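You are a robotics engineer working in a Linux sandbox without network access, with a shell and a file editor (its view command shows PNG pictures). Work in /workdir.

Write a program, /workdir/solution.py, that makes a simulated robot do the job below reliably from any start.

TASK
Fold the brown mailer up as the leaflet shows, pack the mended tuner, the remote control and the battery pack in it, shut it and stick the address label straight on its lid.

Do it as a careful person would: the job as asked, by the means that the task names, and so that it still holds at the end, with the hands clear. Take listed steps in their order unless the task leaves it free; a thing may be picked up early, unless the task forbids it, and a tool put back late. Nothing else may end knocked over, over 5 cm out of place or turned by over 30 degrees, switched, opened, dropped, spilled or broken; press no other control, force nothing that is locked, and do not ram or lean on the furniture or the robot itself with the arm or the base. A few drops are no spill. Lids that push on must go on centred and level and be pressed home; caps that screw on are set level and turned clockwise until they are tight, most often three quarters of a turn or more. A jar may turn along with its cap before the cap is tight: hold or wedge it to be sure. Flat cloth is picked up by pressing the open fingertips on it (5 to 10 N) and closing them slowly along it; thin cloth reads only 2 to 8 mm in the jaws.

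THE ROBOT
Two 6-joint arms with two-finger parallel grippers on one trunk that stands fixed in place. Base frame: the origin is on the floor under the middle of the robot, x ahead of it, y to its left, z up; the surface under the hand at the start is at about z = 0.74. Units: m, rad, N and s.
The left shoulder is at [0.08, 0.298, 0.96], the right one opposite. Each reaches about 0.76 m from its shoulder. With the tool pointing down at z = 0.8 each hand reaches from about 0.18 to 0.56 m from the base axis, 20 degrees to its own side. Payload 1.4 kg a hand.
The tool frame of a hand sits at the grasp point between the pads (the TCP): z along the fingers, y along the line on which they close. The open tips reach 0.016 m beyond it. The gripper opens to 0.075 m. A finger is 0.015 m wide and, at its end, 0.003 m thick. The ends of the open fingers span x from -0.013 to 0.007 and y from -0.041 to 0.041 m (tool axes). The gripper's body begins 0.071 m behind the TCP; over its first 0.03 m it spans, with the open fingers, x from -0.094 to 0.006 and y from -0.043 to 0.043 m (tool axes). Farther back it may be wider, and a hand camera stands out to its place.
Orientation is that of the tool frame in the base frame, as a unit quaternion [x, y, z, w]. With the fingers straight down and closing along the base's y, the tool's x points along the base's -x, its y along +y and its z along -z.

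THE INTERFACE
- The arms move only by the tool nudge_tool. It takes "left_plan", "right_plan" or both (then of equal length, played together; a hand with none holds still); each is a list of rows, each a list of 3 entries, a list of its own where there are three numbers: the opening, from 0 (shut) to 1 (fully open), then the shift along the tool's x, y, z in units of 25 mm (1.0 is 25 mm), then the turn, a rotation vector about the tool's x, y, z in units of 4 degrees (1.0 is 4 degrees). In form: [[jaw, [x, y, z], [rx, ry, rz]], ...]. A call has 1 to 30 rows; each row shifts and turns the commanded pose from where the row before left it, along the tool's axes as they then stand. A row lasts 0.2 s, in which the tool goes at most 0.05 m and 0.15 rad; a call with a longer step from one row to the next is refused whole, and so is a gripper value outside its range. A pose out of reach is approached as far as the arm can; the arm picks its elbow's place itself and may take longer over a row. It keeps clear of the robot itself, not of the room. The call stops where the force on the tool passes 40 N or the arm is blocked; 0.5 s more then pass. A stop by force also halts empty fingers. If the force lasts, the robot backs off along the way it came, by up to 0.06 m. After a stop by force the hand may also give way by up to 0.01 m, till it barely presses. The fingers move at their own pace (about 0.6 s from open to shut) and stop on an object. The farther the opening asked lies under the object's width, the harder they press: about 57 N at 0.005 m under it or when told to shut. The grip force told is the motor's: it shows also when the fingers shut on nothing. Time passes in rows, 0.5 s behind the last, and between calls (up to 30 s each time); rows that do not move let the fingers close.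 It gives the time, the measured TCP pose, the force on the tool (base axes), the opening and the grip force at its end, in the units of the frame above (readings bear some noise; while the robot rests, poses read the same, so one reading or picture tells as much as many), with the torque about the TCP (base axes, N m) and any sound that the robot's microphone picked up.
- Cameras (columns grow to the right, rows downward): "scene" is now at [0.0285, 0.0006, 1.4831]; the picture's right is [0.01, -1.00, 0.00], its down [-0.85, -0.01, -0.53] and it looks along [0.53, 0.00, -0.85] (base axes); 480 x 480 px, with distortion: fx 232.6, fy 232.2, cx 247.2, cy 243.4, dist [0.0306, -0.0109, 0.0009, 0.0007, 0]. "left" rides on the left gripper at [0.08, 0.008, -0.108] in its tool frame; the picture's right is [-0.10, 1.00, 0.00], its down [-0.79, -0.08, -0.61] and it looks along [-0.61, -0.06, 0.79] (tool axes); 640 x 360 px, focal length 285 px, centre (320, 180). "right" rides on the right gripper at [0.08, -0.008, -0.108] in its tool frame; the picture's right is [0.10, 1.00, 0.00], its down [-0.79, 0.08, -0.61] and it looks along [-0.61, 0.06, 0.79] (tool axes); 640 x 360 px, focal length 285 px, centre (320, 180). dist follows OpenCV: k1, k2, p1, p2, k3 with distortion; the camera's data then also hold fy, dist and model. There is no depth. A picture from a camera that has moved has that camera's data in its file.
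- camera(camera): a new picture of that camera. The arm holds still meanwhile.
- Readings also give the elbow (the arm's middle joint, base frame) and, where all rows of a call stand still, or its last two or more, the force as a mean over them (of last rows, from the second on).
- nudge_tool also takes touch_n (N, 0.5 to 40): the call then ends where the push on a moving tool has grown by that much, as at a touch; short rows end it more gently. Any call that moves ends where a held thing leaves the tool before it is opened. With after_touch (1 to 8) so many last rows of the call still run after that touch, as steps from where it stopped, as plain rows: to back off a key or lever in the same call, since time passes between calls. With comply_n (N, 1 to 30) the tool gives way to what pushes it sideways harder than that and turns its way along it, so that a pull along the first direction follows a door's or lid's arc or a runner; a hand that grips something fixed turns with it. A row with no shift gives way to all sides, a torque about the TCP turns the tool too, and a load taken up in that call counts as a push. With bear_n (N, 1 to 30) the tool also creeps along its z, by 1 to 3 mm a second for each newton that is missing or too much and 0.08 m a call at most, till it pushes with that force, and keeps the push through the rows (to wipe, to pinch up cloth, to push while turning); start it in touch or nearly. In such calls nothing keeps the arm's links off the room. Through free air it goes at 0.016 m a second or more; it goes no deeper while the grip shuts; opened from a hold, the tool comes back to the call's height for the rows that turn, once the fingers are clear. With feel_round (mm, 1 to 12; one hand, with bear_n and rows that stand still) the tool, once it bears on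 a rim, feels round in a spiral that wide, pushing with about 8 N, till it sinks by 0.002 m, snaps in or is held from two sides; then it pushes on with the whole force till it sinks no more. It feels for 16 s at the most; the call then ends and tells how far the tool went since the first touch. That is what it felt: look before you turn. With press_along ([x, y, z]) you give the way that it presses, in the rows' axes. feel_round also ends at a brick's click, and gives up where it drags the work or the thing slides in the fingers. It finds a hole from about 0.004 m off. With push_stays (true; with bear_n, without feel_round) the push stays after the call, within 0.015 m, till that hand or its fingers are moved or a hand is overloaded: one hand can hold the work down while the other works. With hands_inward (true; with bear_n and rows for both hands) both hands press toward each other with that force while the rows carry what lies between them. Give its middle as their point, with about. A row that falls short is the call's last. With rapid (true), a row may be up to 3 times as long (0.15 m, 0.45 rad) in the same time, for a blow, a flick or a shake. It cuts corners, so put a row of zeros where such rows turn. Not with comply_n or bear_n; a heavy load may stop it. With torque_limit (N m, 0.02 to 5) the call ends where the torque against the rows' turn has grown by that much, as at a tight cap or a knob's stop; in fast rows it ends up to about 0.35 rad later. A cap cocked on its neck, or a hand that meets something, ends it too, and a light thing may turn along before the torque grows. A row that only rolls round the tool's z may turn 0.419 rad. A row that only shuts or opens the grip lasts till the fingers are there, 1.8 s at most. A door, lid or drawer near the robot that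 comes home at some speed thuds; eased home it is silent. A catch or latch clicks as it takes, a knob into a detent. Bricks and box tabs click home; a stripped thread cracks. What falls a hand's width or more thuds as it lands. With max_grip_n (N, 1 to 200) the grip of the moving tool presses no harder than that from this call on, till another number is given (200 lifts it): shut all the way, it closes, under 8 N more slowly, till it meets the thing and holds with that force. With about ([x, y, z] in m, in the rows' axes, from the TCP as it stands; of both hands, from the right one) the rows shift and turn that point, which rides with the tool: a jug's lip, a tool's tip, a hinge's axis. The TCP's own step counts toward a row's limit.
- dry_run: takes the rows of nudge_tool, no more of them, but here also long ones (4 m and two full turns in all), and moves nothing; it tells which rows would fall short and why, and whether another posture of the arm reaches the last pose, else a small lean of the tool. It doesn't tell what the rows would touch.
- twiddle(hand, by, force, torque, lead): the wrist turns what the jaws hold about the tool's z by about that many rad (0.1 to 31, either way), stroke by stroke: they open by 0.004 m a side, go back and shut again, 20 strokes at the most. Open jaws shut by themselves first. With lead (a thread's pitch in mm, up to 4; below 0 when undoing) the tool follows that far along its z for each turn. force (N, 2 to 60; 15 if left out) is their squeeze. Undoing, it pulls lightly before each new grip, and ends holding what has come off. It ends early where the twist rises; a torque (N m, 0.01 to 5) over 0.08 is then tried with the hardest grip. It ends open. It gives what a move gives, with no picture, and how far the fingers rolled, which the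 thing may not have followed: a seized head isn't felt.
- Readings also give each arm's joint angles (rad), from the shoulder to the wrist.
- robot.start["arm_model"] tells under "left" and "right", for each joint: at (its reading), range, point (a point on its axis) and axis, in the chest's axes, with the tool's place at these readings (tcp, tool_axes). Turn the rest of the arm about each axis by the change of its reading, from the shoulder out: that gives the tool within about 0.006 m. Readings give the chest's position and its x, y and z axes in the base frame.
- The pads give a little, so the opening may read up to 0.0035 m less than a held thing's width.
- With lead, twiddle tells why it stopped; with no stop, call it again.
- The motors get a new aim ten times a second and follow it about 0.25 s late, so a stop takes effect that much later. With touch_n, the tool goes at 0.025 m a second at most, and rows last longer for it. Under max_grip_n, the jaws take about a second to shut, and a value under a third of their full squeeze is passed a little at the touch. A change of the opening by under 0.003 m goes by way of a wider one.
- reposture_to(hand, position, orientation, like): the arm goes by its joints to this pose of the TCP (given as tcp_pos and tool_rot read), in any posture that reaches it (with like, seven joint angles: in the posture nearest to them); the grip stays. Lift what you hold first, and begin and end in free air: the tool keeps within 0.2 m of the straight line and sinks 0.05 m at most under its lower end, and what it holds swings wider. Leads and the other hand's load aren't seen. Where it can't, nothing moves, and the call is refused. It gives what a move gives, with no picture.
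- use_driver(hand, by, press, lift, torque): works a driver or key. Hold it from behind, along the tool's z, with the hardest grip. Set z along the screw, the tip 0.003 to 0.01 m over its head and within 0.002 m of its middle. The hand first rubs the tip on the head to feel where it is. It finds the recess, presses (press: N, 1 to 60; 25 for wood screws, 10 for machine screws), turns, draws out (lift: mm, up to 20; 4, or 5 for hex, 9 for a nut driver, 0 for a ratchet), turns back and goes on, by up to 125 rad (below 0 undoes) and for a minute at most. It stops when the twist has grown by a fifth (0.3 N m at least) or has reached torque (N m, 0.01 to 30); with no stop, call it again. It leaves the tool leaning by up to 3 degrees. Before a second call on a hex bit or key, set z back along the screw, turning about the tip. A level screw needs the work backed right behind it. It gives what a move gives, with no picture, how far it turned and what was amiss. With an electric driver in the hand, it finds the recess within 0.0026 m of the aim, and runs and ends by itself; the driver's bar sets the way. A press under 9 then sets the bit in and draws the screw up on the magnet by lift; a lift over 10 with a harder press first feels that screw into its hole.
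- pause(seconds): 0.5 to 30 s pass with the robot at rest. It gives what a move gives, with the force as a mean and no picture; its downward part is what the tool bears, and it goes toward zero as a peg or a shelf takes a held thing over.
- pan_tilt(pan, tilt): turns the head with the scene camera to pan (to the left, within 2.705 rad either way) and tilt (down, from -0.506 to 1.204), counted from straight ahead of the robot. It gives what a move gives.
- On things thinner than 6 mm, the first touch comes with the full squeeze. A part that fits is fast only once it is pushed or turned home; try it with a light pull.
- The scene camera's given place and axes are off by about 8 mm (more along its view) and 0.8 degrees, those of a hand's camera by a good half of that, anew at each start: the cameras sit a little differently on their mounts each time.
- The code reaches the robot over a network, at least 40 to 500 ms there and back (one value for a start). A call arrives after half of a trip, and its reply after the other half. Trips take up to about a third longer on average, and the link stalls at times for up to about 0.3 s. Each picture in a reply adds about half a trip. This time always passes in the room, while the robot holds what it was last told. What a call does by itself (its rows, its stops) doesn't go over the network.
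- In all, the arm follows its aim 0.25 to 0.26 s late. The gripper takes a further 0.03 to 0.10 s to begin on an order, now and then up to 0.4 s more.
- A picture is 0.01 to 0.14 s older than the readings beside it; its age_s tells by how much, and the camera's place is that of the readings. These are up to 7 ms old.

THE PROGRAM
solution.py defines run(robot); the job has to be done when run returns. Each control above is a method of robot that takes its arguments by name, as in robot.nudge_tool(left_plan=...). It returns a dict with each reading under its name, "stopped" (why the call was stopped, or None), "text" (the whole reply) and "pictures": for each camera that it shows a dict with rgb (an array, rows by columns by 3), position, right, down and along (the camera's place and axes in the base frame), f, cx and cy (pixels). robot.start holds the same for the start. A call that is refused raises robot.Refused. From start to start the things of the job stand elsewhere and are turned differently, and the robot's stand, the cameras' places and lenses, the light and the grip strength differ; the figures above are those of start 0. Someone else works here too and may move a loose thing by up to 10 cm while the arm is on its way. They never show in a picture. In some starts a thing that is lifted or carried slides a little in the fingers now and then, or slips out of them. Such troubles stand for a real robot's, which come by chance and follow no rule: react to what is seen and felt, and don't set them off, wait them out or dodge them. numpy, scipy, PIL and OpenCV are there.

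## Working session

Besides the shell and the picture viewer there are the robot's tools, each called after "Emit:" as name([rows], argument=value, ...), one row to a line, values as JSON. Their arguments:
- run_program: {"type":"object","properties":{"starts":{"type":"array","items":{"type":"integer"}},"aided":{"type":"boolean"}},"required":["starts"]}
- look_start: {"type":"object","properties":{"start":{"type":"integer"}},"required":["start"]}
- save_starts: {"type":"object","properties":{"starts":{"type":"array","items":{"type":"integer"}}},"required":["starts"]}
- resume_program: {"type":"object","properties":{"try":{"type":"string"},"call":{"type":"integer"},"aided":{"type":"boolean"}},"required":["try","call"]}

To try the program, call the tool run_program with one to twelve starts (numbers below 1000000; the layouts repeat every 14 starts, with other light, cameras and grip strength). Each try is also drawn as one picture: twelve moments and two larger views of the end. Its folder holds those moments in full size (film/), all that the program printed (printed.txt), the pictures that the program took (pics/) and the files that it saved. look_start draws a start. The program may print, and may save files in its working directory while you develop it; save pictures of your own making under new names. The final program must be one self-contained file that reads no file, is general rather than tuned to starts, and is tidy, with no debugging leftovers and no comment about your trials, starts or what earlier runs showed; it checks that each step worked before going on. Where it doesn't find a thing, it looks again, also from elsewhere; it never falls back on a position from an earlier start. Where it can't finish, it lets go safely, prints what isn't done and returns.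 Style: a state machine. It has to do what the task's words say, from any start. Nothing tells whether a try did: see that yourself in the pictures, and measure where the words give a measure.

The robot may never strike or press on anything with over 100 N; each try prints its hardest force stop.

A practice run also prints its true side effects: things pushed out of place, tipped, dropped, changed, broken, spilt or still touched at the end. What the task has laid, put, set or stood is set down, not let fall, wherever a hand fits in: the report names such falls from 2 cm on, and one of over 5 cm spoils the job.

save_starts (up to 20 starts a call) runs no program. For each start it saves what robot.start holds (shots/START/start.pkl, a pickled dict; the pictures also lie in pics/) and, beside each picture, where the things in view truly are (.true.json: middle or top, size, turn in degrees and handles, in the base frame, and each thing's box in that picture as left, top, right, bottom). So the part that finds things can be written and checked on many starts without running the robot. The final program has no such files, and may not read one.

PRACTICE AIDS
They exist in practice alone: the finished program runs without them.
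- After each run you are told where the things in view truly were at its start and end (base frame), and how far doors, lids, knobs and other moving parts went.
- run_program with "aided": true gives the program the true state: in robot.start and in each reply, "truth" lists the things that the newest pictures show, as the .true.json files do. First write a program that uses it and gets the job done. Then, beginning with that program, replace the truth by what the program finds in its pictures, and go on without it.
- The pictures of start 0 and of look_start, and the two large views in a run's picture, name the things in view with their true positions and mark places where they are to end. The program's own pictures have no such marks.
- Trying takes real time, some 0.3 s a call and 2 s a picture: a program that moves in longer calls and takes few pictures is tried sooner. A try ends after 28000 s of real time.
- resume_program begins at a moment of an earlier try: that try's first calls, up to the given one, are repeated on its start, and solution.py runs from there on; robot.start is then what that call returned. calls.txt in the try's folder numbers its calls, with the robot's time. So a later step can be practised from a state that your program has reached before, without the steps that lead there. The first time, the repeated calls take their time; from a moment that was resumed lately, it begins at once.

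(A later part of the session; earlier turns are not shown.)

```bash
cd /workdir; cat mock.py clear.py; cat /tmp/t1.py
```

```text
"""Kinematic stand-in for the robot: catches crashes and reach problems offline."""
import sys, pickle, json, runpy, os, numpy as np
from scipy.spatial.transform import Rotation as Rot
sys.path.insert(0,'/workdir/src')
import kin
class Mock:
    class Refused(Exception): pass
    def __init__(s,n):
        s.start=pickle.load(open(f'/workdir/shots/{n}/start.pkl','rb'))
        T={}
        for c in ['scene','left','right']:
            for t in json.load(open(f'/workdir/shots/{n}/pics/000_{c}.true.json'))['things']: T[t['name']]=t
        s.truth=list(T.values()); s.start['truth']=s.truth
        s.K={h:kin.Kin(s.start,h) for h in('left','right')}
        s.q={h:k.q0.copy() for h,k in s.K.items()}; s.qc={h:k.q0.copy() for h,k in s.K.items()}
        s.c={h:k.fk(k.q0) for h,k in s.K.items()}; s.w={h:0.075 for h in s.K}; s.t=0; s.calls=0
    def adopt(s,j):
        s.j=j;s.truth=[]
        for h,a in j.arms.items():
            s.q[h]=a.q.copy();s.qc[h]=a.q.copy();s.c[h]=(a.sent.p.copy(),a.sent.R.copy())
    def rep(s):
        r={'stopped':None,'text':'t: 0','t':s.t,'truth':s.truth,'pictures':{}}
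        for h in s.K:
            r[h+'_joint angles']=list(np.insert(s.q[h],2,0)); r[h+'_gripper_width']=s.w[h]; r[h+'_ft_force']=[0,0,0]; r[h+'_torque']=[0,0,0]; r[h+'_gripper_force']=0
            p,R=s.K[h].fk(s.q[h]); r[h+'_tcp_pos']=list(p); r[h+'_tool_rot']=list(Rot.from_matrix(R).as_quat())
        return r
    def nudge_tool(s,**kw):
        s.calls+=1
        n=max(len(kw.get(h+'_plan',[])) for h in s.K);assert n<=30;worst={}
        for i in range(n):
            for h in s.K:
                if not kw.get(h+'_plan'): continue
                j,d,w=kw[h+'_plan'][i]
                d=np.array(d)*0.025;w=np.radians(np.array(w)*4)
                assert np.linalg.norm(d)<=0.05 and np.linalg.norm(w)<=0.15 and 0<=j<=1
                p,R=s.c[h]; s.c[h]=(p+R@d,R@Rot.from_rotvec(w).as_matrix()); s.w[h]=j*0.075
                s.qc[h],e=s.K[h].ik(*s.c[h],s.qc[h],8)
                f=np.array([0.005,0.0165+0.016*np.sin(s.qc[h][1]),0.0175,0.015,0.0125,0.0125])
                s.q[h]=np.clip(s.q[h],s.qc[h]-f,s.qc[h]+f)
            for k,v in s.margins(kw,i==n-1).items(): worst[k]=min(v,worst.get(k,1))
        w=' '.join(f'{k}:{v*1000:.0f}' for k,v in worst.items() if v<(-0.012 if 'body' in k else 0.012 if k=='arms' else 0))
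        if w: s.say('   !! margin',w)
        s.t+=0.2*n+0.9
        for h in s.K: s.q[h]=s.j.arms[h].q_goal.copy()
        return s.rep()
    def margins(s,kw,last):
        S={};o={};D=lambda a,b:np.linalg.norm(a[:,None]-b,axis=2).min()
        slab=lambda v:np.hypot(np.maximum(v[:,0]-0.15,0),np.maximum(np.maximum(v[:,2]-0.89,0.81-v[:,2]),0)).min()
        def sk(h,q):
            p,R,pts,_=s.K[h].fk(q,True)
            return (np.vstack([np.linspace(pts[i],pts[i+1],12) for i in (2,3,4)]),np.linspace(pts[5],p,8),(p+R@[0.085,0,-0.119])[None])
        for h in s.K:
            S[h]=sk(h,s.qc[h]);o[h[0]+'body']=min(slab(S[h][0])-0.068,slab(S[h][2])-0.03)
        P=[(S['left'],S['right'])]+[(S[h],sk(k,s.j.arms[k].q_goal)) for h,k in (('left','right'),('right','left')) if kw.get(h+'_plan') and (last or not kw.get(k+'_plan'))]
        o['arms']=min(D(a[0],b[0]) for a,b in P)-0.1;o['hand-arm']=min(min(D(a[0],b[1]),D(a[1],b[0])) for a,b in P)-0.09;o['cam-arm']=min(min(D(a[0],b[2]),D(a[2],b[0])) for a,b in P)-0.06
        return o
    def pause(s,seconds): s.t+=seconds; return s.rep()
    def reposture_to(s,**k): return s.rep()
    def pan_tilt(s,**k): return s.rep()
    def camera(s,camera): return {'stopped':None,'text':'taken','truth':s.truth,'pictures':{camera:s.start['pictures'][camera]}}
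if __name__=='__main__':
    np.seterr(all="ignore")
    os.makedirs('/tmp/mock'+sys.argv[1],exist_ok=True); os.chdir('/tmp/mock'+sys.argv[1])
    m=Mock(int(sys.argv[1])); g={'__name__':'sol'}; exec(compile(open('/workdir/solution.py').read(),'/workdir/solution.py','exec'),g)
    def measure(j):
        t=g['TR']['brown mailer'];j.box=g['Frame']([*t['centre'][:2],.74],t['yaw']+90)
    g['Job'].measure_arms=measure; g['cal_report']=lambda j:0
    m.say=g['print'];init=g['Body'].__init__
    def hook(j,r): m.j=j;init(j,r)
    g['Body'].__init__=hook
    sys.path.insert(0,'/workdir');import clear
    OBS=clear.obstacles(int(sys.argv[1]))
    mv=g['Body'].move;aims=g['Arm'].aims;rec={}
    def aims2(a,poses,lead):
        q=a.q_goal
        for p in poses: q=a.solve(p.p,p.R,q)[0];rec.setdefault(a,[]).append((q,p.jaw))
        return aims(a,poses,lead)
    mv=g['_move']
    def move(j,*k,**o):
        rec.clear();r=mv(j,*k,**o);n=max(len(v) for v in rec.values());worst=(99,)
        for i in sorted(set(list(range(0,n,2))+[n-1])):
            st=[rec[a][i] if a in rec else (a.q_goal,a.goal.jaw) for a in j.arms.values()]
            if np.linalg.norm(np.subtract(*[a.fk(q)[0] for a,(q,w) in zip(j.arms.values(),st)]))>0.4: continue
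            c=clear.near(*[{k:v[::2] for k,v in clear.armparts(a,q,w).items()} for a,(q,w) in zip(j.arms.values(),st)],0.012)
            if c: worst=min(worst,c[0]+(f'{i+1}/{n}',))
        if worst[0]<99: m.say('   !! hands',*worst)
        worst=(99,)
        for a,v in rec.items():
            for i in sorted(set(list(range(0,n,3))+[n-1])):
                c=clear.room({k:p[::2] for k,p in clear.armparts(a,*v[i]).items()},OBS,0.008)
                if c: worst=min(worst,c[0]+(a.hand[0],f'{i+1}/{n}',))
        if worst[0]<99: m.say('   !! room',*worst)
        return r
    g['_move']=move;g['Arm'].aims=aims2
    if 'resume(robot' in open('/workdir/solution.py').read().split('def run(')[-1]: m.start['truth']=[]
    g['run'](m)
    print('time',round(m.t),'calls',m.calls); out=[]
    for l in open('log.txt'):
        if '!!' in l: out.append(l.strip()[3:80].replace('margin ',''))
        elif out: print(l.split(':')[0].strip()[:36],'<-','; '.join(out));out=[]
    if out: print('end <-','; '.join(out))
"""offline clearance tool"""
from lib import *
from scipy.spatial import cKDTree
def fill(poly,step):
    poly=np.array(poly,float);lo,hi=poly.min(0),poly.max(0)
    g=np.stack(np.meshgrid(np.arange(lo[0],hi[0]+1e-9,step),np.arange(lo[1],hi[1]+1e-9,step)),-1).reshape(-1,2)
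    c=(poly*1e4).astype(np.float32)
    g=g[[cv2.pointPolygonTest(c,(float(a*1e4),float(b*1e4)),False)>=0 for a,b in g]]
    e=[np.linspace(a,b,int(np.linalg.norm(b-a)/step*1.5)+2) for a,b in zip(poly,np.roll(poly,-1,0))]
    return np.vstack([g]+e)
def boxpts(lo,hi,step=0.006):
    ax=[np.linspace(a,b,max(2,int((b-a)/step)+1)) for a,b in zip(lo,hi)]
    g=np.stack(np.meshgrid(*ax),-1).reshape(-1,3)
    return g[(np.isclose(g,lo)|np.isclose(g,hi)).any(1)]
def cyl(a,b,r,step=0.007):
    a,b=np.array(a,float),np.array(b,float);w=unit(b-a);e=unit(np.cross(w,[0.3,0.5,0.81]));f=np.cross(w,e)
    t=np.linspace(0,2*np.pi,max(4,int(2*np.pi*r/step)),endpoint=False);ring=np.outer(np.cos(t),e)+np.outer(np.sin(t),f)
    return np.vstack([p+r*ring for p in np.linspace(a,b,int(np.linalg.norm(b-a)/step)+2)]+[p+k*r*ring for p in (a,b) for k in (0.33,0.66)])
_F=fill(np.array([(6,0),(-6,0),(-40,37),(-60,51),(-94,62),(-94,75),(6,75)])/1000,0.003)
def handparts(jaw):
    o={}
    for s,n in ((1,'f+'),(-1,'f-')):
        o[n]=np.vstack([np.c_[_F[:,0],s*(jaw/2+k*(0.003+0.27*_F[:,1])),-_F[:,1]] for k in (0,0.5,1)])
    o['plate']=boxpts((-0.094,-0.043,-0.1),(0.006,0.043,-0.075))
    o['motor']=cyl((-0.044,0,-0.1),(-0.044,0,-0.215),0.029)
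    o['cam']=np.vstack([boxpts((0.07,-0.02,-0.15),(0.102,0.02,-0.118)),cyl((-0.015,0,-0.138),(0.07,0,-0.138),0.004)])
    return o
def armparts(arm,q,jaw):
    p,R,J=arm.true_fk(q);o={k:p+v@R.T for k,v in handparts(jaw).items()}
    Rr,t=np.eye(3),np.zeros(3);pts=[];qq=q+arm.offset
    for i in range(6):
        pt=Rr@arm.points[i]+t;pts.append(pt);Rr=Rr@expm(arm.axes[i]*(qq[i]-arm.q0[i]));t=pt-Rr@arm.points[i]
    w=p+R@vec(-0.044,0,-0.185);a4=J[3:,3];p4=pts[3]+a4*(a4@(w-pts[3]));p3=pts[2]+a4*(a4@(w-pts[2]));d=unit(p4-w)
    o['wrist']=np.vstack([cyl(w+0.03*d,p4,0.03),cyl(p4-0.035*a4,p4+0.035*a4,0.033)]);o['fore']=cyl(p4,p3,0.03,0.012);o['knob']=cyl(w+arm.side*0.04*J[3:,4],w+arm.side*0.095*J[3:,4],0.032)
    return o
_P={k:np.c_[f,np.full(len(f),CARD/2)] for k,v in PANELS.items() for f in [fill(v[3][:,:2],0.003)]}
def boxparts(B,folds): return {(k if isinstance(k,str) else k[0]+'+-'[k[1]<0]):B.out(folded(k,folds,v)) for k,v in _P.items()}
def near(A,Bp,limit):
    out=[]
    for kb,b in Bp.items():
        T=cKDTree(b)
        for ka,a in A.items():
            d=T.query(a,distance_upper_bound=limit)[0].min()
            if d<limit: out.append((round(d*1000),ka,kb))
    return sorted(out)
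def report(tag,B,folds,key,limit=0.012,skip=()):
    parts={};s=tag;W=[]
    for arm,pose in key.items():
        q,miss=arm.solve(pose.p,pose.R)
        if miss>0.002:
            for q0 in ([0,.55,1.5,.9,1.57,0],[0,.8,1.7,-.5,1.57,0]):
                q2,m2=arm.solve(pose.p,pose.R,np.array(q0,float))
                if m2<miss-0.001:q,miss=q2,m2;s+=' JUMP'
        arm.q_goal=q;A=parts[arm]=armparts(arm,q,pose.jaw)
        s+=f' | {arm.hand[0]} q{np.degrees(q).round().astype(int)}'+(f' MISS{miss*1000:.0f}' if miss>0.002 else '')
        s+=''.join(f' {a}/{b}:{d}' for d,a,b in near(A,boxparts(B,folds),limit) if not(a[0]=='f' and a!='fore' and b in skip))
        for k,v in A.items():
            z=v[:,2].min()-TABLE
            if z<(0.025 if k not in('f+','f-') else -0.001): s+=f' {k}/table:{z*1000:.0f}'
        w=pose.p+pose.R@vec(-0.044,0,-0.185);c=pose.p+pose.R@vec(0.085,0,-0.135);W.append((w,c))
        if w[0]<0.26: s+=f' wrist@{w[0]*1000:.0f},{w[2]*1000:.0f}'
        if c[0]<0.21: s+=f' cam@{c[0]*1000:.0f},{c[2]*1000:.0f}'
    if len(parts)==2:
        n=near(*parts.values(),0.03);N=np.linalg.norm
        if N(W[0][0]-W[1][0])<0.19: s+=f' ww{N(W[0][0]-W[1][0])*1000:.0f}'
        cw=min(N(W[0][0]-W[1][1]),N(W[0][1]-W[1][0]))
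        if cw<0.13: s+=f' cw{cw*1000:.0f}'
        if n:s+=f' || hands {n[0]}'
    print(s)
def nominal():
    st=pickle.load(open('/workdir/shots/12/start.pkl','rb'));return Arm(st,'left'),Arm(st,'right')
def on(B,panel,folds,p,R,jaw=0.003):
    Rp,t=placement(panel,folds);return Pose(B.out(Rp@vec(*p)+t),B.R@Rp@R,jaw)

def obstacles(n):
    T=shot(n)[1];O={}
    for k in ('mended tuner','remote control','battery pack'):
        if k in T: t=T[k];O[k.split()[0]]=(Frame(t['centre'],t['yaw']),vec(*t['size'])/2)
    t=T['address label'];F=Frame([*t['centre'][:2],0.7775],t['yaw']+90)
    O['feeder']=(Frame(F.out([0.021,0,0]),F.yaw),vec(0.071,0.06,0.0375))
    O['table']=(Frame([0.7,0,0.64],0),vec(0.58,1,0.1))
    return O
def room(parts,O,limit=0.015):
    out=[]
    for kb,(F,h) in O.items():
        for ka,p in parts.items():
            if kb=='table' and ka in('f+','f-'): continue
            d=np.abs(F.into(p))-h;d=(np.linalg.norm(np.maximum(d,0),axis=1)+np.minimum(d.max(1),0)).min()
            if d<limit: out.append((round(d*1000),ka,kb))
    return sorted(out)
import sys; sys.path.insert(0,'/workdir')
from clear import *
class R: start=pickle.load(open('/workdir/shots/12/start.pkl','rb'))
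for h,y,B in (('left',-0.05,89),('left',0.13,89),('right',0.0,68),('right',0.17,87)):
  j=Job(R); j.box=Frame([0.44,y,0.74],55*y if y<0.15 else 0); j.folds.update({'front':89,'back':B,'lid':1});a=j.arms[h]
  print(h,'y',y)
  for wall in ('front','back'):
    a.q_goal=a.solve(*[getattr(j.beside(a,0,0.18,0.07,50,15)[a],k) for k in 'pR'],MIDDLE_POSTURE)[0]
    for deg in (-30,0,30,60,75,90,105,120,135,150,168):
        j.folds[wall+' ear',a.side]=max(0,deg)
        b=io.StringIO();so=sys.stdout;sys.stdout=b
        report(f'{wall} {deg}',j.box,j.folds,j.on_ear(a,wall,deg),0.011,skip=(wall+' ear+',wall+' ear-',wall));sys.stdout=so
        t=b.getvalue().strip()
        if not t.endswith(']'): print('  ',t)
    j.folds[wall+' ear',a.side]=88
```

```bash
cd /workdir && cat lib.py reach.py ends.sh lg.sh crop.py mont.py; ls old
```

```text
"""offline access to the program's code: from lib import *"""
import os,sys
os.makedirs('/tmp/lib',exist_ok=True); _d=os.getcwd(); os.chdir('/tmp/lib')
import glob as _g
_src=''.join(open(f).read() for f in sorted(_g.glob('/workdir/src/[a-z]_*.py'))+['/workdir/src/dev.py'])
exec(compile(_src,'src','exec')); os.chdir(_d); print=_print
def save(img,name='/workdir/v/a.png'):
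    if os.path.exists(name): os.remove(name)
    cv2.imwrite(name,np.ascontiguousarray(img[...,::-1]) if img.ndim==3 else img)
def grid(ims,cols):
    h=max(i.shape[0] for i in ims);w=max(i.shape[1] for i in ims);rows=-(-len(ims)//cols)
    o=np.zeros((rows*h,cols*w,3),np.uint8)
    for k,i in enumerate(ims):
        if i.ndim==2:i=np.dstack([i]*3)
        o[k//cols*h:k//cols*h+i.shape[0],k%cols*w:k%cols*w+i.shape[1]]=i
    return o
import json
def shot(n):
    st=pickle.load(open(f'/workdir/shots/{n}/start.pkl','rb'));T={}
    for c in ['scene','left','right']:
        for t in json.load(open(f'/workdir/shots/{n}/pics/000_{c}.true.json'))['things']: T[t['name']]=t
    t=T['brown mailer'];return st,T,Frame([*t['centre'][:2],0.74],t['yaw']+90)
def topview(v,B,us,vs,step,z=0.0):
    u,w=np.meshgrid(np.arange(us[1],us[0],-step),np.arange(vs[1],vs[0],-step),indexing='ij')
    return v.warp(B.out(np.stack([u,w,np.full_like(u,z)],-1))).copy()
def looks(run):
    f=open(f'/workdir/runs/{run}/looks.pkl','rb')
    while f.peek(1): yield pickle.load(f)
"""fast IK-only run of states: reach(states, setup) -> worst misses"""
from lib import *
import lib,sys
sys.path.insert(0,'/workdir/src');import kin
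class R0: start=pickle.load(open('/workdir/shots/12/start.pkl','rb')); n=0
K={h:kin.Kin(R0.start,h) for h in HANDS}
lib.holds=lambda *a:True; lib.require=lambda *a:None
class Fast(Job):
    def __init__(s): super().__init__(R0); s.bad={}
    def locate(s,*a): pass
    def catch_up(s,*a,**k): pass
    def move(s,*keys,**k):
        s.clicks+=1
        fr=sys._getframe(1)
        while fr.f_code.co_name in('move','grip'): fr=fr.f_back
        tag=f'{fr.f_code.co_name[:12]}+{fr.f_lineno-fr.f_code.co_firstlineno}'
        arms=[a for a in s.both if any(a in k for k in keys)]
        for st in between({a:a.goal for a in arms},keys,0.05,0.3):
            for a,p in st.items():
                q,m=a.solve(p.p,p.R);a.q=a.q_goal=q;a.goal=p
                pts=K[a.hand].fk(q,True)[2];v=np.vstack([np.linspace(pts[i],pts[i+1],5) for i in (2,3,4)])
                b=0.068-np.hypot(np.maximum(v[:,0]-0.15,0),np.maximum(np.maximum(v[:,2]-0.89,0.81-v[:,2]),0)).min()
                if m>0.002 and m*1000>s.bad.get(tag+a.hand[0],(0,))[0]: s.bad[tag+a.hand[0]]=(round(m*1000),'J'+''.join(str(i+1) for i in range(6) if min(abs(q[i]-a.limits[i]))<1e-3))
                if b>0.008: s.bad[tag+'body']=max((round(b*1000),''),s.bad.get(tag+'body',(0,'')))
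    def text(s): return ' '.join(f'{k}:{v[0]}{v[1]}' for k,v in s.bad.items())
#!/bin/bash
n=${RUN:-$(ls -d /workdir/runs/* | tail -1 | xargs basename | cut -d_ -f1)}
for r in /workdir/runs/${n}_*; do echo "== $(basename $r): $(grep '^## [a-z]' $r/log.txt | tail -1)"; tail -${1:-8} $r/log.txt | cut -c1-200; done
#!/bin/bash
# lg.sh FROM [TO] [starts...] : part of the last run's logs
n=${RUN:-$(ls -d /workdir/runs/* | tail -1 | xargs basename | cut -d_ -f1)}; a=$1; b=${2:-ZZZ}; shift; shift
for r in $( [ $# -gt 0 ] && for s in "$@"; do echo /workdir/runs/${n}_start$s; done || ls -d /workdir/runs/${n}_*); do echo "== $(basename $r)"; sed -n "/$a/,/$b/p" $r/log.txt | cut -c1-200; done
"""crop.py run [n] : the last n scene pictures of a run, cut around the middle and enlarged"""
import sys,glob;from lib import *
d=sorted(glob.glob(f'/workdir/runs/{sys.argv[1]}*'))[0];n=int(sys.argv[2]) if len(sys.argv)>2 else 6
F=sorted(glob.glob(d+'/pics/*.png'))[-n:];ims=[]
for f in F:
    im=cv2.imread(f)[...,::-1]
    ims.append(cv2.resize(im[140:300,130:415],(468,263),interpolation=cv2.INTER_CUBIC) if 'scene' in f else cv2.resize(im[::-1,::-1],(468,263)))
save(grid(ims,3))
import sys
from PIL import Image, ImageDraw
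# usage: mont.py out cols scale files...
out,cols,sc=sys.argv[1],int(sys.argv[2]),float(sys.argv[3]); fs=sys.argv[4:]
ims=[]
for f in fs:
    a=Image.open(f).convert('RGB')
    if ('_left' in f or '_right' in f) and 'pics' in f: a=a.rotate(180)
    a=a.resize((int(a.width*sc),int(a.height*sc)),Image.LANCZOS)
    ImageDraw.Draw(a).text((3,3),f.split('/')[-1],fill=(255,255,0))
    ims.append(a)
w=max(a.width for a in ims);h=max(a.height for a in ims)
im=Image.new('RGB',(w*cols,h*((len(ims)+cols-1)//cols)))
for i,a in enumerate(ims): im.paste(a,(i%cols*w,i//cols*h))
im.save(out)
e_job.py
exp1.py
exp10.py
exp11.py
exp12.py
exp13.py
exp14.py
exp15.py
exp16.py
exp17.py
exp18.py
exp19.py
exp2.py
exp20.py
exp21.py
exp22.py
exp23.py
exp24.py
exp25.py
exp26.py
exp27.py
exp28.py
exp29.py
exp3.py
exp30.py
exp31.py
exp32.py
exp33.py
exp34.py
exp35.py
exp36.py
exp37.py
exp38.py
exp39.py
exp4.py
exp40.py
exp41.py
exp42.py
exp43.py
exp44.py
exp45.py
exp46.py
exp47.py
exp48.py
exp49.py
exp5.py
exp50.py
exp51.py
exp52.py
exp53.py
exp54.py
exp6.py
exp7.py
exp8.py
exp9.py
f_sides.py
g_lid.py
```

```bash
cd /workdir && time python3 /tmp/t1.py 2>&1 | cut -c1-200
```

```text
left y -0.05
   front -30 | l q[ 18  35 159 -71  64  49] cam@206,814
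   front 120 | l q[ 15  47 114 -19  36  38] f+/back ear+:8 plate/wing+:9
   front 135 | l q[ 16  48 113 -18  34  38] f+/back ear+:9
   back 90 | l q[ 20  41 131 -51  68  34] f-/front ear+:10 cam/table:15
   back 105 | l q[ 27  37 130 -44  78  12] f-/front ear+:1 plate/front ear+:6 f+/front ear+:8 cam/table:8
   back 120 | l q[ 33  36 126 -37  86  -8] f-/front ear+:0 f+/front ear+:1 plate/front ear+:1 plate/front:2 cam/table:17
   back 135 | l q[ 36  37 120 -26  90 -25] f-/front ear+:1 plate/front ear+:1 plate/front:2 f+/front ear+:3
   back 150 | l q[ 39  39 113 -17  94 -41] plate/front:8 plate/front ear+:10
left y 0.13
   front -30 | l q[-24  28 165 -54  40  22] wrist@236,887 cam@177,814
   front 0 | l q[-24  28 160 -48  39  21] wrist@256,888 cam@197,815
   front 120 | l q[-13  42 119   7  28   7] f+/back ear+:8 plate/wing+:9
   front 135 | l q[-11  43 118   9  27   6] f+/back ear+:9
   back 90 | l q[-10  35 144 -51  52  21] f-/front ear+:10 cam/table:15
   back 105 | l q[ -2  30 147 -50  63   0] f-/front ear+:1 plate/front ear+:6 f+/front ear+:8 cam/table:8
   back 120 | l q[  6  27 147 -46  73 -18] f-/front ear+:0 f+/front ear+:1 plate/front ear+:1 plate/front:2 cam/table:17
   back 135 | l q[ 12  26 143 -37  80 -35] f-/front ear+:1 plate/front ear+:1 plate/front:2 f+/front ear+:3
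   back 150 | l q[ 17  27 138 -29  85 -51] plate/front:8 plate/front ear+:10
right y 0.0
   front -30 | r q[  8  34 163 -73  58  44] cam@198,814
   back -30 | r q[ 1 60 84  8 37 23] plate/table:21
   back 105 | r q[ 19  33 134 -43  74   9] f+/front ear-:7 cam/table:21
   back 120 | r q[ 26  31 131 -36  82 -11] f+/front ear-:7 plate/front ear-:10
right y 0.17
   front -30 | r q[ 44  38 146 -65  89  64] cam@198,814
   front 120 | r q[ 31  52 107 -32  49  58] f-/back ear-:10
   back 90 | r q[ 38  46 118 -45  86  44] f+/front ear-:10 cam/table:16
   back 105 | r q[ 43  45 113 -35  94  22] f+/front ear-:1 plate/front ear-:7 f-/front ear-:8 cam/table:9
   back 120 | r q[ 47  46 105 -24  99   2] f+/front ear-:0 plate/front ear-:1 f-/front ear-:2 plate/front:3 cam/table:18
   back 135 | r q[ 49  49  95 -12 102 -15] f+/front ear-:2 plate/front ear-:2 plate/front:3 f-/front ear-:5
   back 150 | r q[ 51  53  85   0 104 -31] plate/front:9
real	0m3.777s
user	0m3.745s
sys	0m0.125s
```

```bash
cd /workdir && cat old/exp40.py old/exp41.py old/exp42.py old/exp44.py old/g_lid.py old/exp54.py
```

```text
def shift(j,H,to):
    up=0.08*Z-0.01*j.box.R[:,0]
    j.move({H:j.at((-0.02,H.side*0.2,0.13),ori(0,38),0.04)},{H:by_wall(j,H,jaw=0.04).but(up)},speed=0.2);j.move({H:by_wall(j,H,jaw=0.04)},speed=0.08)
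    j.move({H:by_wall(j,H)},rest=3,max_grip_n=200);show(j,f'held {H.width}')
    j.box=to;j.move({H:by_wall(j,H).but(0.002*Z)},speed=0.06);j.move({H:by_wall(j,H,jaw=0.035)},rest=3)
    j.move({H:by_wall(j,H,jaw=0.035).but(0.08*Z-0.01*j.box.R[:,0])},speed=0.1);j.move({H:j.at((-0.04,H.side*0.22,0.13),ori(0,38),0.04)},{H:j.parked(H)},speed=0.2);j.look();show(j,'moved');retrack(j)
def run(robot):
    j=resume(robot,'062_start12',234)
    L,R=j.left,j.right;retrack(j)
    hub=Pose((0.28,0.32,0.88),ori(-10,5),0.075);via=j.at((-0.06,0.21,0.13),ori(-60,5),0.075);j.move({L:via},{L:hub},speed=0.2)
    for name,turn,width,pitch,pp,u,v,lean in (('mended tuner',0,0.054,20,20,0.024,0.03,-12),('battery pack',90,0.054,35,23,0.024,-0.048,-12)):
        t=TR[name];yaw=wrap(t['yaw']+turn,180)
        grip=Pose([*t['centre'][:2],TABLE+0.004+0.006*sind(pitch)],ori(yaw,pitch),min(JAW_MAX,width+0.03))
        j.move({L:grip.but(0.07*Z)},speed=0.2);j.look(L);j.move({L:grip.but(0.015*Z)},speed=0.08);j.move({L:grip},speed=0.025)
        j.move({L:grip.but(jaw=0)},rest=3,max_grip_n=200);show(j,f'grip {L.width}','l')
        put=j.at((u,v,CARD+0.003+0.006*sind(pitch)+width/2*abs(sind(lean))),rot(Y,lean)@ori(-90,pp));up=0.11*Z-0.5*u*j.box.R[:,0]
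        j.move({L:grip.but(0.05*Z,jaw=0)},{L:hub.but(jaw=0)},{L:via.but(jaw=0)},{L:put.but(up)},speed=0.15);show(j,f'over {L.width}','l')
        j.move({L:put.but(0.1*up)},speed=0.08);j.move({L:put},speed=0.025);show(j,f'down {L.width}','l')
        j.move({L:put.but(jaw=width+0.005)},rest=3);j.move({L:put.but(up,jaw=width+0.005)},speed=0.1);j.look(L);show(j,'up','l')
        print(name,j.box.into(TR[name]['centre']),TR[name]['yaw']-j.box.yaw);retrack(j)
        j.move({L:via},{L:hub},speed=0.2)
    j.move({L:j.parked(L)},speed=0.2);j.look();retrack(j)
    shift(j,R,Frame([0.45,0,TABLE],0))
def run(robot):
    j=resume(robot,'063_start12',270)
    L,R=j.left,j.right;retrack(j);LR=(L,R)
    def W(A,lid,ph,al=45,jaw=0,down=0,out=0,inward=0): return wing(j,A,87,lid,ph,al,jaw,(0,-A.side*inward,-down),out,a=0.216,w=0.044)
    j.move({A:W(A,0,0,40,0.05,out=0.06) for A in LR},speed=0.2);j.move({A:W(A,0,0,45,0.05) for A in LR},speed=0.08)
    j.move({A:W(A,0,0) for A in LR},rest=4,max_grip_n=60);show(j,f'pinch {L.width} {R.width}')
    j.move(*[{L:W(L,5,ph,down=2),R:W(R,5,20,down=2)} for ph in (35,70,95,125)],speed=0.06);show(j,'twisted')
    j.move({L:W(L,5,95,down=2)},{L:W(L,5,66,down=2)},*[{R:W(R,5,ph,down=2)} for ph in (45,70,95,125)],speed=0.06);show(j,'twisted')
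    j.move({R:W(R,5,95)},{A:W(A,5,62) for A in LR},speed=0.08);j.move({A:W(A,5,62,jaw=0.03) for A in LR},rest=4,max_grip_n=200)
    j.move({A:W(A,5,62,jaw=0.03,out=0.06) for A in LR},{L:by_tuck(j,L,0,0,0.05,0.06,al=30,r=0.03),R:cup(j,R,5,0.17)});j.look();retrack(j);show(j,'off')
    T=lambda ta,jaw=0,out=0,down=0: by_tuck(j,L,0,ta,jaw,out,down,al=30,r=0.03)
    j.move({L:T(0,0.05)},speed=0.08);j.move({L:T(0)},rest=4,max_grip_n=60);show(j,f'pinch {L.width}')
    j.move(*[{L:T(ta,down=3)} for ta in (0,25,50,70,88)],speed=0.06);j.look();show(j,'tuck')
    j.move({L:T(65,down=1)},{L:T(42)},speed=0.08);j.move({L:T(42,0.03)},rest=4,max_grip_n=200)
    j.move({L:T(42,0.03,0.08)},{L:cup(j,L,5,0.17)});j.look();retrack(j);show(j,'off')
    j.move({A:cup(j,A,3,0.125,gap=0.006,jaw=0.048,a=0.21) for A in LR})
    j.move({A:cup(j,A,3,0.09,gap=0.006,jaw=0.048,inward=1.5,a=0.21) for A in LR},{A:cup(j,A,5,0.07,inward=3,a=0.21) for A in LR},speed=0.04);j.look();show(j,'cups');retrack(j)
    for lid in (20,38,55):
        j.move({A:cup(j,A,lid,0.07,inward=3,closing=1.4,a=0.215,jaw=0.038) for A in LR},speed=0.04);show(j,f'lid{lid}')
    j.move({A:cup(j,A,55,0.1,a=0.215,jaw=0.038) for A in LR},{A:cup(j,A,55,0.15,a=0.215,jaw=0.038) for A in LR},speed=0.05);j.look();show(j,'free')
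def run(robot):
    j=resume(robot,'064_start12',289)
    L,R=j.left,j.right;retrack(j);LR=(L,R)
    C=lambda lid,v,front,gap,**k:{A:cup(j,A,lid,v,al=16,jaw=front+gap,gap=gap,a=0.212,**k) for A in LR}
    j.move(C(0,0.13,0.036,0.03))
    j.move(C(0,0.1,0.038,0.03,inward=1),C(0,0.082,0.038,0.02,inward=2),C(3,0.07,0.036,0.002,inward=3),speed=0.04);j.look();show(j,'cups');retrack(j)
    for lid in (20,38,55):
        j.move(C(lid,0.07,0.036,0.0,inward=3,closing=1.4),speed=0.04);show(j,f'lid{lid}')
    j.look()
    j.move(C(55,0.1,0.036,0),C(55,0.15,0.036,0),speed=0.05);j.look();show(j,'free')
def run(robot):
    j=resume(robot,'065_start12',295)
    L,R=j.left,j.right;j.look();retrack(j);LR=(L,R)
    C=lambda A,lid,v,front,gap,**k:cup(j,A,lid,v,al=16,jaw=front+gap,gap=gap,a=0.212,**k)
    def O(lid,ta,r,b,gap=0.0,load=0.0,down=0.0,jaw=None,gap2=0.0):
        f={'back':90,'lid':lid,'tuck':ta}
        P,Q=folded('tuck',f,(0.262+r,-0.02,-0.001-gap)),folded('lid',f,(0.262-b,-0.02,-0.002-gap-gap2));d=Q-P
        F=load*0.2/r*placement('tuck',f)[0][:,2]
        return {L:j.at((P+Q)/2,rot(Y,-np.degrees(np.arctan2(d[2],d[0])))@ori(-90,35),np.linalg.norm(d) if jaw is None else jaw,F-down*Z),
                R:C(R,lid,0.066,0.004,-0.004).but(push=-j.box.R@F*(1,1,0.6)-1.5*Z)}
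    j.move({A:C(A,50,0.068,0.034,0,inward=3,closing=1.4) for A in LR},speed=0.04)
    j.move({R:C(R,50,0.066,0.004,-0.004,inward=3,closing=1.4)},speed=0.02,rest=4,max_grip_n=60);j.look();show(j,f'sandwich {R.width}');retrack(j)
    j.move({L:C(L,50,0.1,0.036,0),R:O(50,0,1,1)[R]},{L:C(L,50,0.15,0.036,0)},speed=0.05);j.look();show(j,'free');retrack(j)
    j.move({L:j.at((-0.02,0.15,0.18),ori(-90,60),0.06)},O(50,38,0.048,0.015,0.02),speed=0.15);j.look(L);show(j,'over')
    j.move(O(50,38,0.048,0.015,gap2=0.008),speed=0.05)
    for k in ((50,60,0.048,0.02,0,0.5),(50,80,0.046,0.025,0,0.9),(52,100,0.042,0.032,0,1),(55,120,0.038,0.035,0,0.4),(68,112,0.038,0.035,0,0,2)):
        j.move(O(*k,gap2=0.008*(k[1]<90)),speed=0.04);j.look(L);show(j,f'{k[:2]} {L.width}')
    j.move({R:C(R,68,0.068,0.016,0)},rest=3);j.move({R:C(R,68,0.13,0.016,0)},speed=0.06);j.look(L);show(j,'R out');retrack(j)
    j.move({L:O(69,96,0.03,0.035,0,0,3,0.058)[L]},rest=3,max_grip_n=200);j.look(L);show(j,'open','l')
    def top(lid,down): return j.at(folded('lid',{'back':90,'lid':lid},(0.227,0,-0.003)),ori(-90,35),0.06,(0,0,-down),1)
    for lid,d in ((80,3),(90,4),(90,9)):
        j.move({L:top(lid,d)},speed=0.03);j.look(L);show(j,f'press {lid}','l')
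    j.move({L:top(90,0)},{L:top(90,0).but(0.07*Z)},speed=0.04);j.look(L);j.look();show(j,'off','l')


def wing(j, A, th, lid, ph, al, jaw=0.0, push=(0, 0, 0), out=0.0, a=0.192, w=0.042):
    s = A.side
    out -= 0.014
    P = j.on(('wing', s), {'back': th, 'lid': lid, ('wing', s): ph}, (a + out * sind(al), s * (0.092 + w + out * cosd(al)), 0.0015), ori(-s * (90 + al), 90, -s * 90), jaw)
    return P.but(push=j.box.R @ vec(*push))


def on_tuck(j, A, lid, ta, load=1.0, r=0.045):
    Rp, t = placement('tuck', {'back': 89, 'lid': lid, 'tuck': ta})
    R = rot(Y, np.interp(lid + ta, (35, 160), (5, -20))) @ ori(-A.side * 90, 50)
    return j.at(Rp @ vec(0.262 + r, A.side * 0.03, -0.003) + t, R, 0, load * crease_moment(max(ta, 0), 0.176) / r * Rp[:, 2])


def on_wing(j, A, lid, ph, load=1.0, down=0.0, w=0.04):
    s = A.side
    Rp, t = placement(('wing', s), {'back': 89, 'lid': lid, ('wing', s): ph})
    R = ori(-s * np.interp(ph, (45, 110), (92, 78)), 68)
    return j.at(Rp @ vec(0.222, s * (0.092 + w), -0.003) + t, R, 0, load * 0.125 / w * Rp[:, 2] - down * Z)


def over_ridge(j, A, lid, ta, r, b, down=0.0, up=0.0):
    f = {'back': 89, 'lid': lid, 'tuck': ta}
    P, Q = folded('tuck', f, (0.262 + r, A.side * 0.025, -0.001)), folded('lid', f, (0.262 - b, A.side * 0.025, -0.003))
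    d = Q - P
    return j.at((P + Q) / 2 + up * Z, rot(Y, -np.degrees(np.arctan2(d[2], d[0]))) @ ori(-A.side * 90, 35), np.linalg.norm(d), -down * Z)


def cup(j, A, lid, v, al=12, jaw=0.042, inward=0.0, closing=0.0, a=0.215, gap=0.0):
    s = A.side
    return j.on('lid', {'back': 89, 'lid': lid}, (a, s * v, jaw / 2 - gap), ori(-s * (90 + al), 90, -s * 90), jaw, (0, -s * inward, closing))


def by_tuck(j, A, lid, ta, jaw=0.0, out=0.0, down=0.0, al=0, r=0.04, flip=1):
    s = A.side
    P = j.on('tuck', {'back': 89, 'lid': lid, 'tuck': ta}, (0.262 + r + out * sind(al), s * (0.064 + out * cosd(al)), 0.0015), ori(-s * (90 + al), 90, -s * 90 * flip), jaw)
    return P.but(push=-down * Z)
HALT=False
def run(robot):
    j=resume(robot,'068_start12',331);L,R=j.left,j.right
    j.look();retrack(j)
    def top(z=0.08,n=0): return {A:j.at((0.0,A.side*0.07,z),ori(-A.side*50,25),0,(0,0,-n)) for A in (L,R)}
    j.move(top(0.14),top(0.1),max_grip_n=200);j.move(top(),top(n=4),speed=0.025)
    a=j.box;keys=[]
    for s in np.linspace(0,1,6)[1:]:
        j.box=Frame(a.o+s*(vec(0.45,-0.06,TABLE)-a.o),a.yaw+s*(22-a.yaw));keys.append(top(n=4))
    j.move(*keys,speed=0.05);j.move(top(),top(0.15));j.move({L:j.parked(L),R:Pose((0.3,-0.36,0.92),ori(0,10),0.04)},speed=0.2);j.look();retrack(j)
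    t=TR['address label'];TR.setdefault('label feeder',t);F=Frame(t['centre'],t['yaw']+90);F=Frame(F.out([-0.0167,0,0]),F.yaw)
    y,d=0.038,(0,-0.8,1);fl=1;print(j.box.o,j.box.yaw)
    def P(an,be,jaw=0,push=(0,0,0),r=0.018,by=(0,0,0)):
        Rt=F.R@rot(Y,be)@ori(0,90,90*fl);f=-np.sign(Rt[:,1]@F.R@vec(sind(be),0,cosd(be)));d=vec(-cosd(an),0,sind(an))
        return Pose(F.out((r+0.014)*d+by+y*Y)+0.014*Rt[:,2]-f*jaw/2*Rt[:,1],Rt,jaw,F.R@vec(*push))
    def see(tag,A=R):
        j.look(A);print(j.robot.n,tag,F.into(R.now.p),(F.R.T@R.force).round(),L.force,[(TR[k]['centre'],TR[k]['tilt'],TR[k]['yaw']) for k in ('address label','brown mailer') if k in FRESH])
        return abs(TR['address label']['tilt']-TR['label feeder']['tilt'])>3 or TR['label feeder']['tilt']>15
    j.move({R:P(10,70,0.04,by=(-0.03,0,0.04))},{R:P(10,70,0.04,by=(-0.03,0,0.002))},max_grip_n=200)
    j.move(*[{R:P(an,70,0.04)} for an in (14,30,45,65)],speed=0.03)
    j.move({R:P(70,70)},speed=0.02,rest=3)
    j.move({R:P(75,75,0,16*unit(d))},speed=0.04,rest=3);see('peel')
    j.move({R:P(75,75,by=(0,0,0.1))});see('up')
    F=Frame(j.box.out((-0.0167,-0.02,0.086)),j.box.yaw)
    def Q(u,v,z=0.0): return j.at((u,v-0.02,0.083+z),ori(-75,40))
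    j.move({R:P(45,45,by=(0.02,0,0.08))},{L:Q(0.03,0.06,0.05).but(jaw=0.07)});see('over',L);j.look()
    for be,x,z in ((45,0.032,0.056),(45,0.026,0.046),(45,0.012,0.032),(45,0.003,0.016),(45,0,0.004)):
        j.move({R:P(be,be,by=(x,0,z))},speed=0.03);see(z,L)
    j.move({L:Q(0.02,0.0,0.03)});j.hold_down(L,Q(0.02,0.0),5);see('press',R)
    j.move({R:P(45,45,0.012,by=(0,0,0.004))},speed=0.03,rest=3);see('open',R)
    j.move({R:P(42,45,0.012,r=0.05)},speed=0.03);see('out',R)
    j.move({R:P(60,55,0.012,r=0.09)});see('out',R)
    j.let_up(L,0.06);see('up',R)
```

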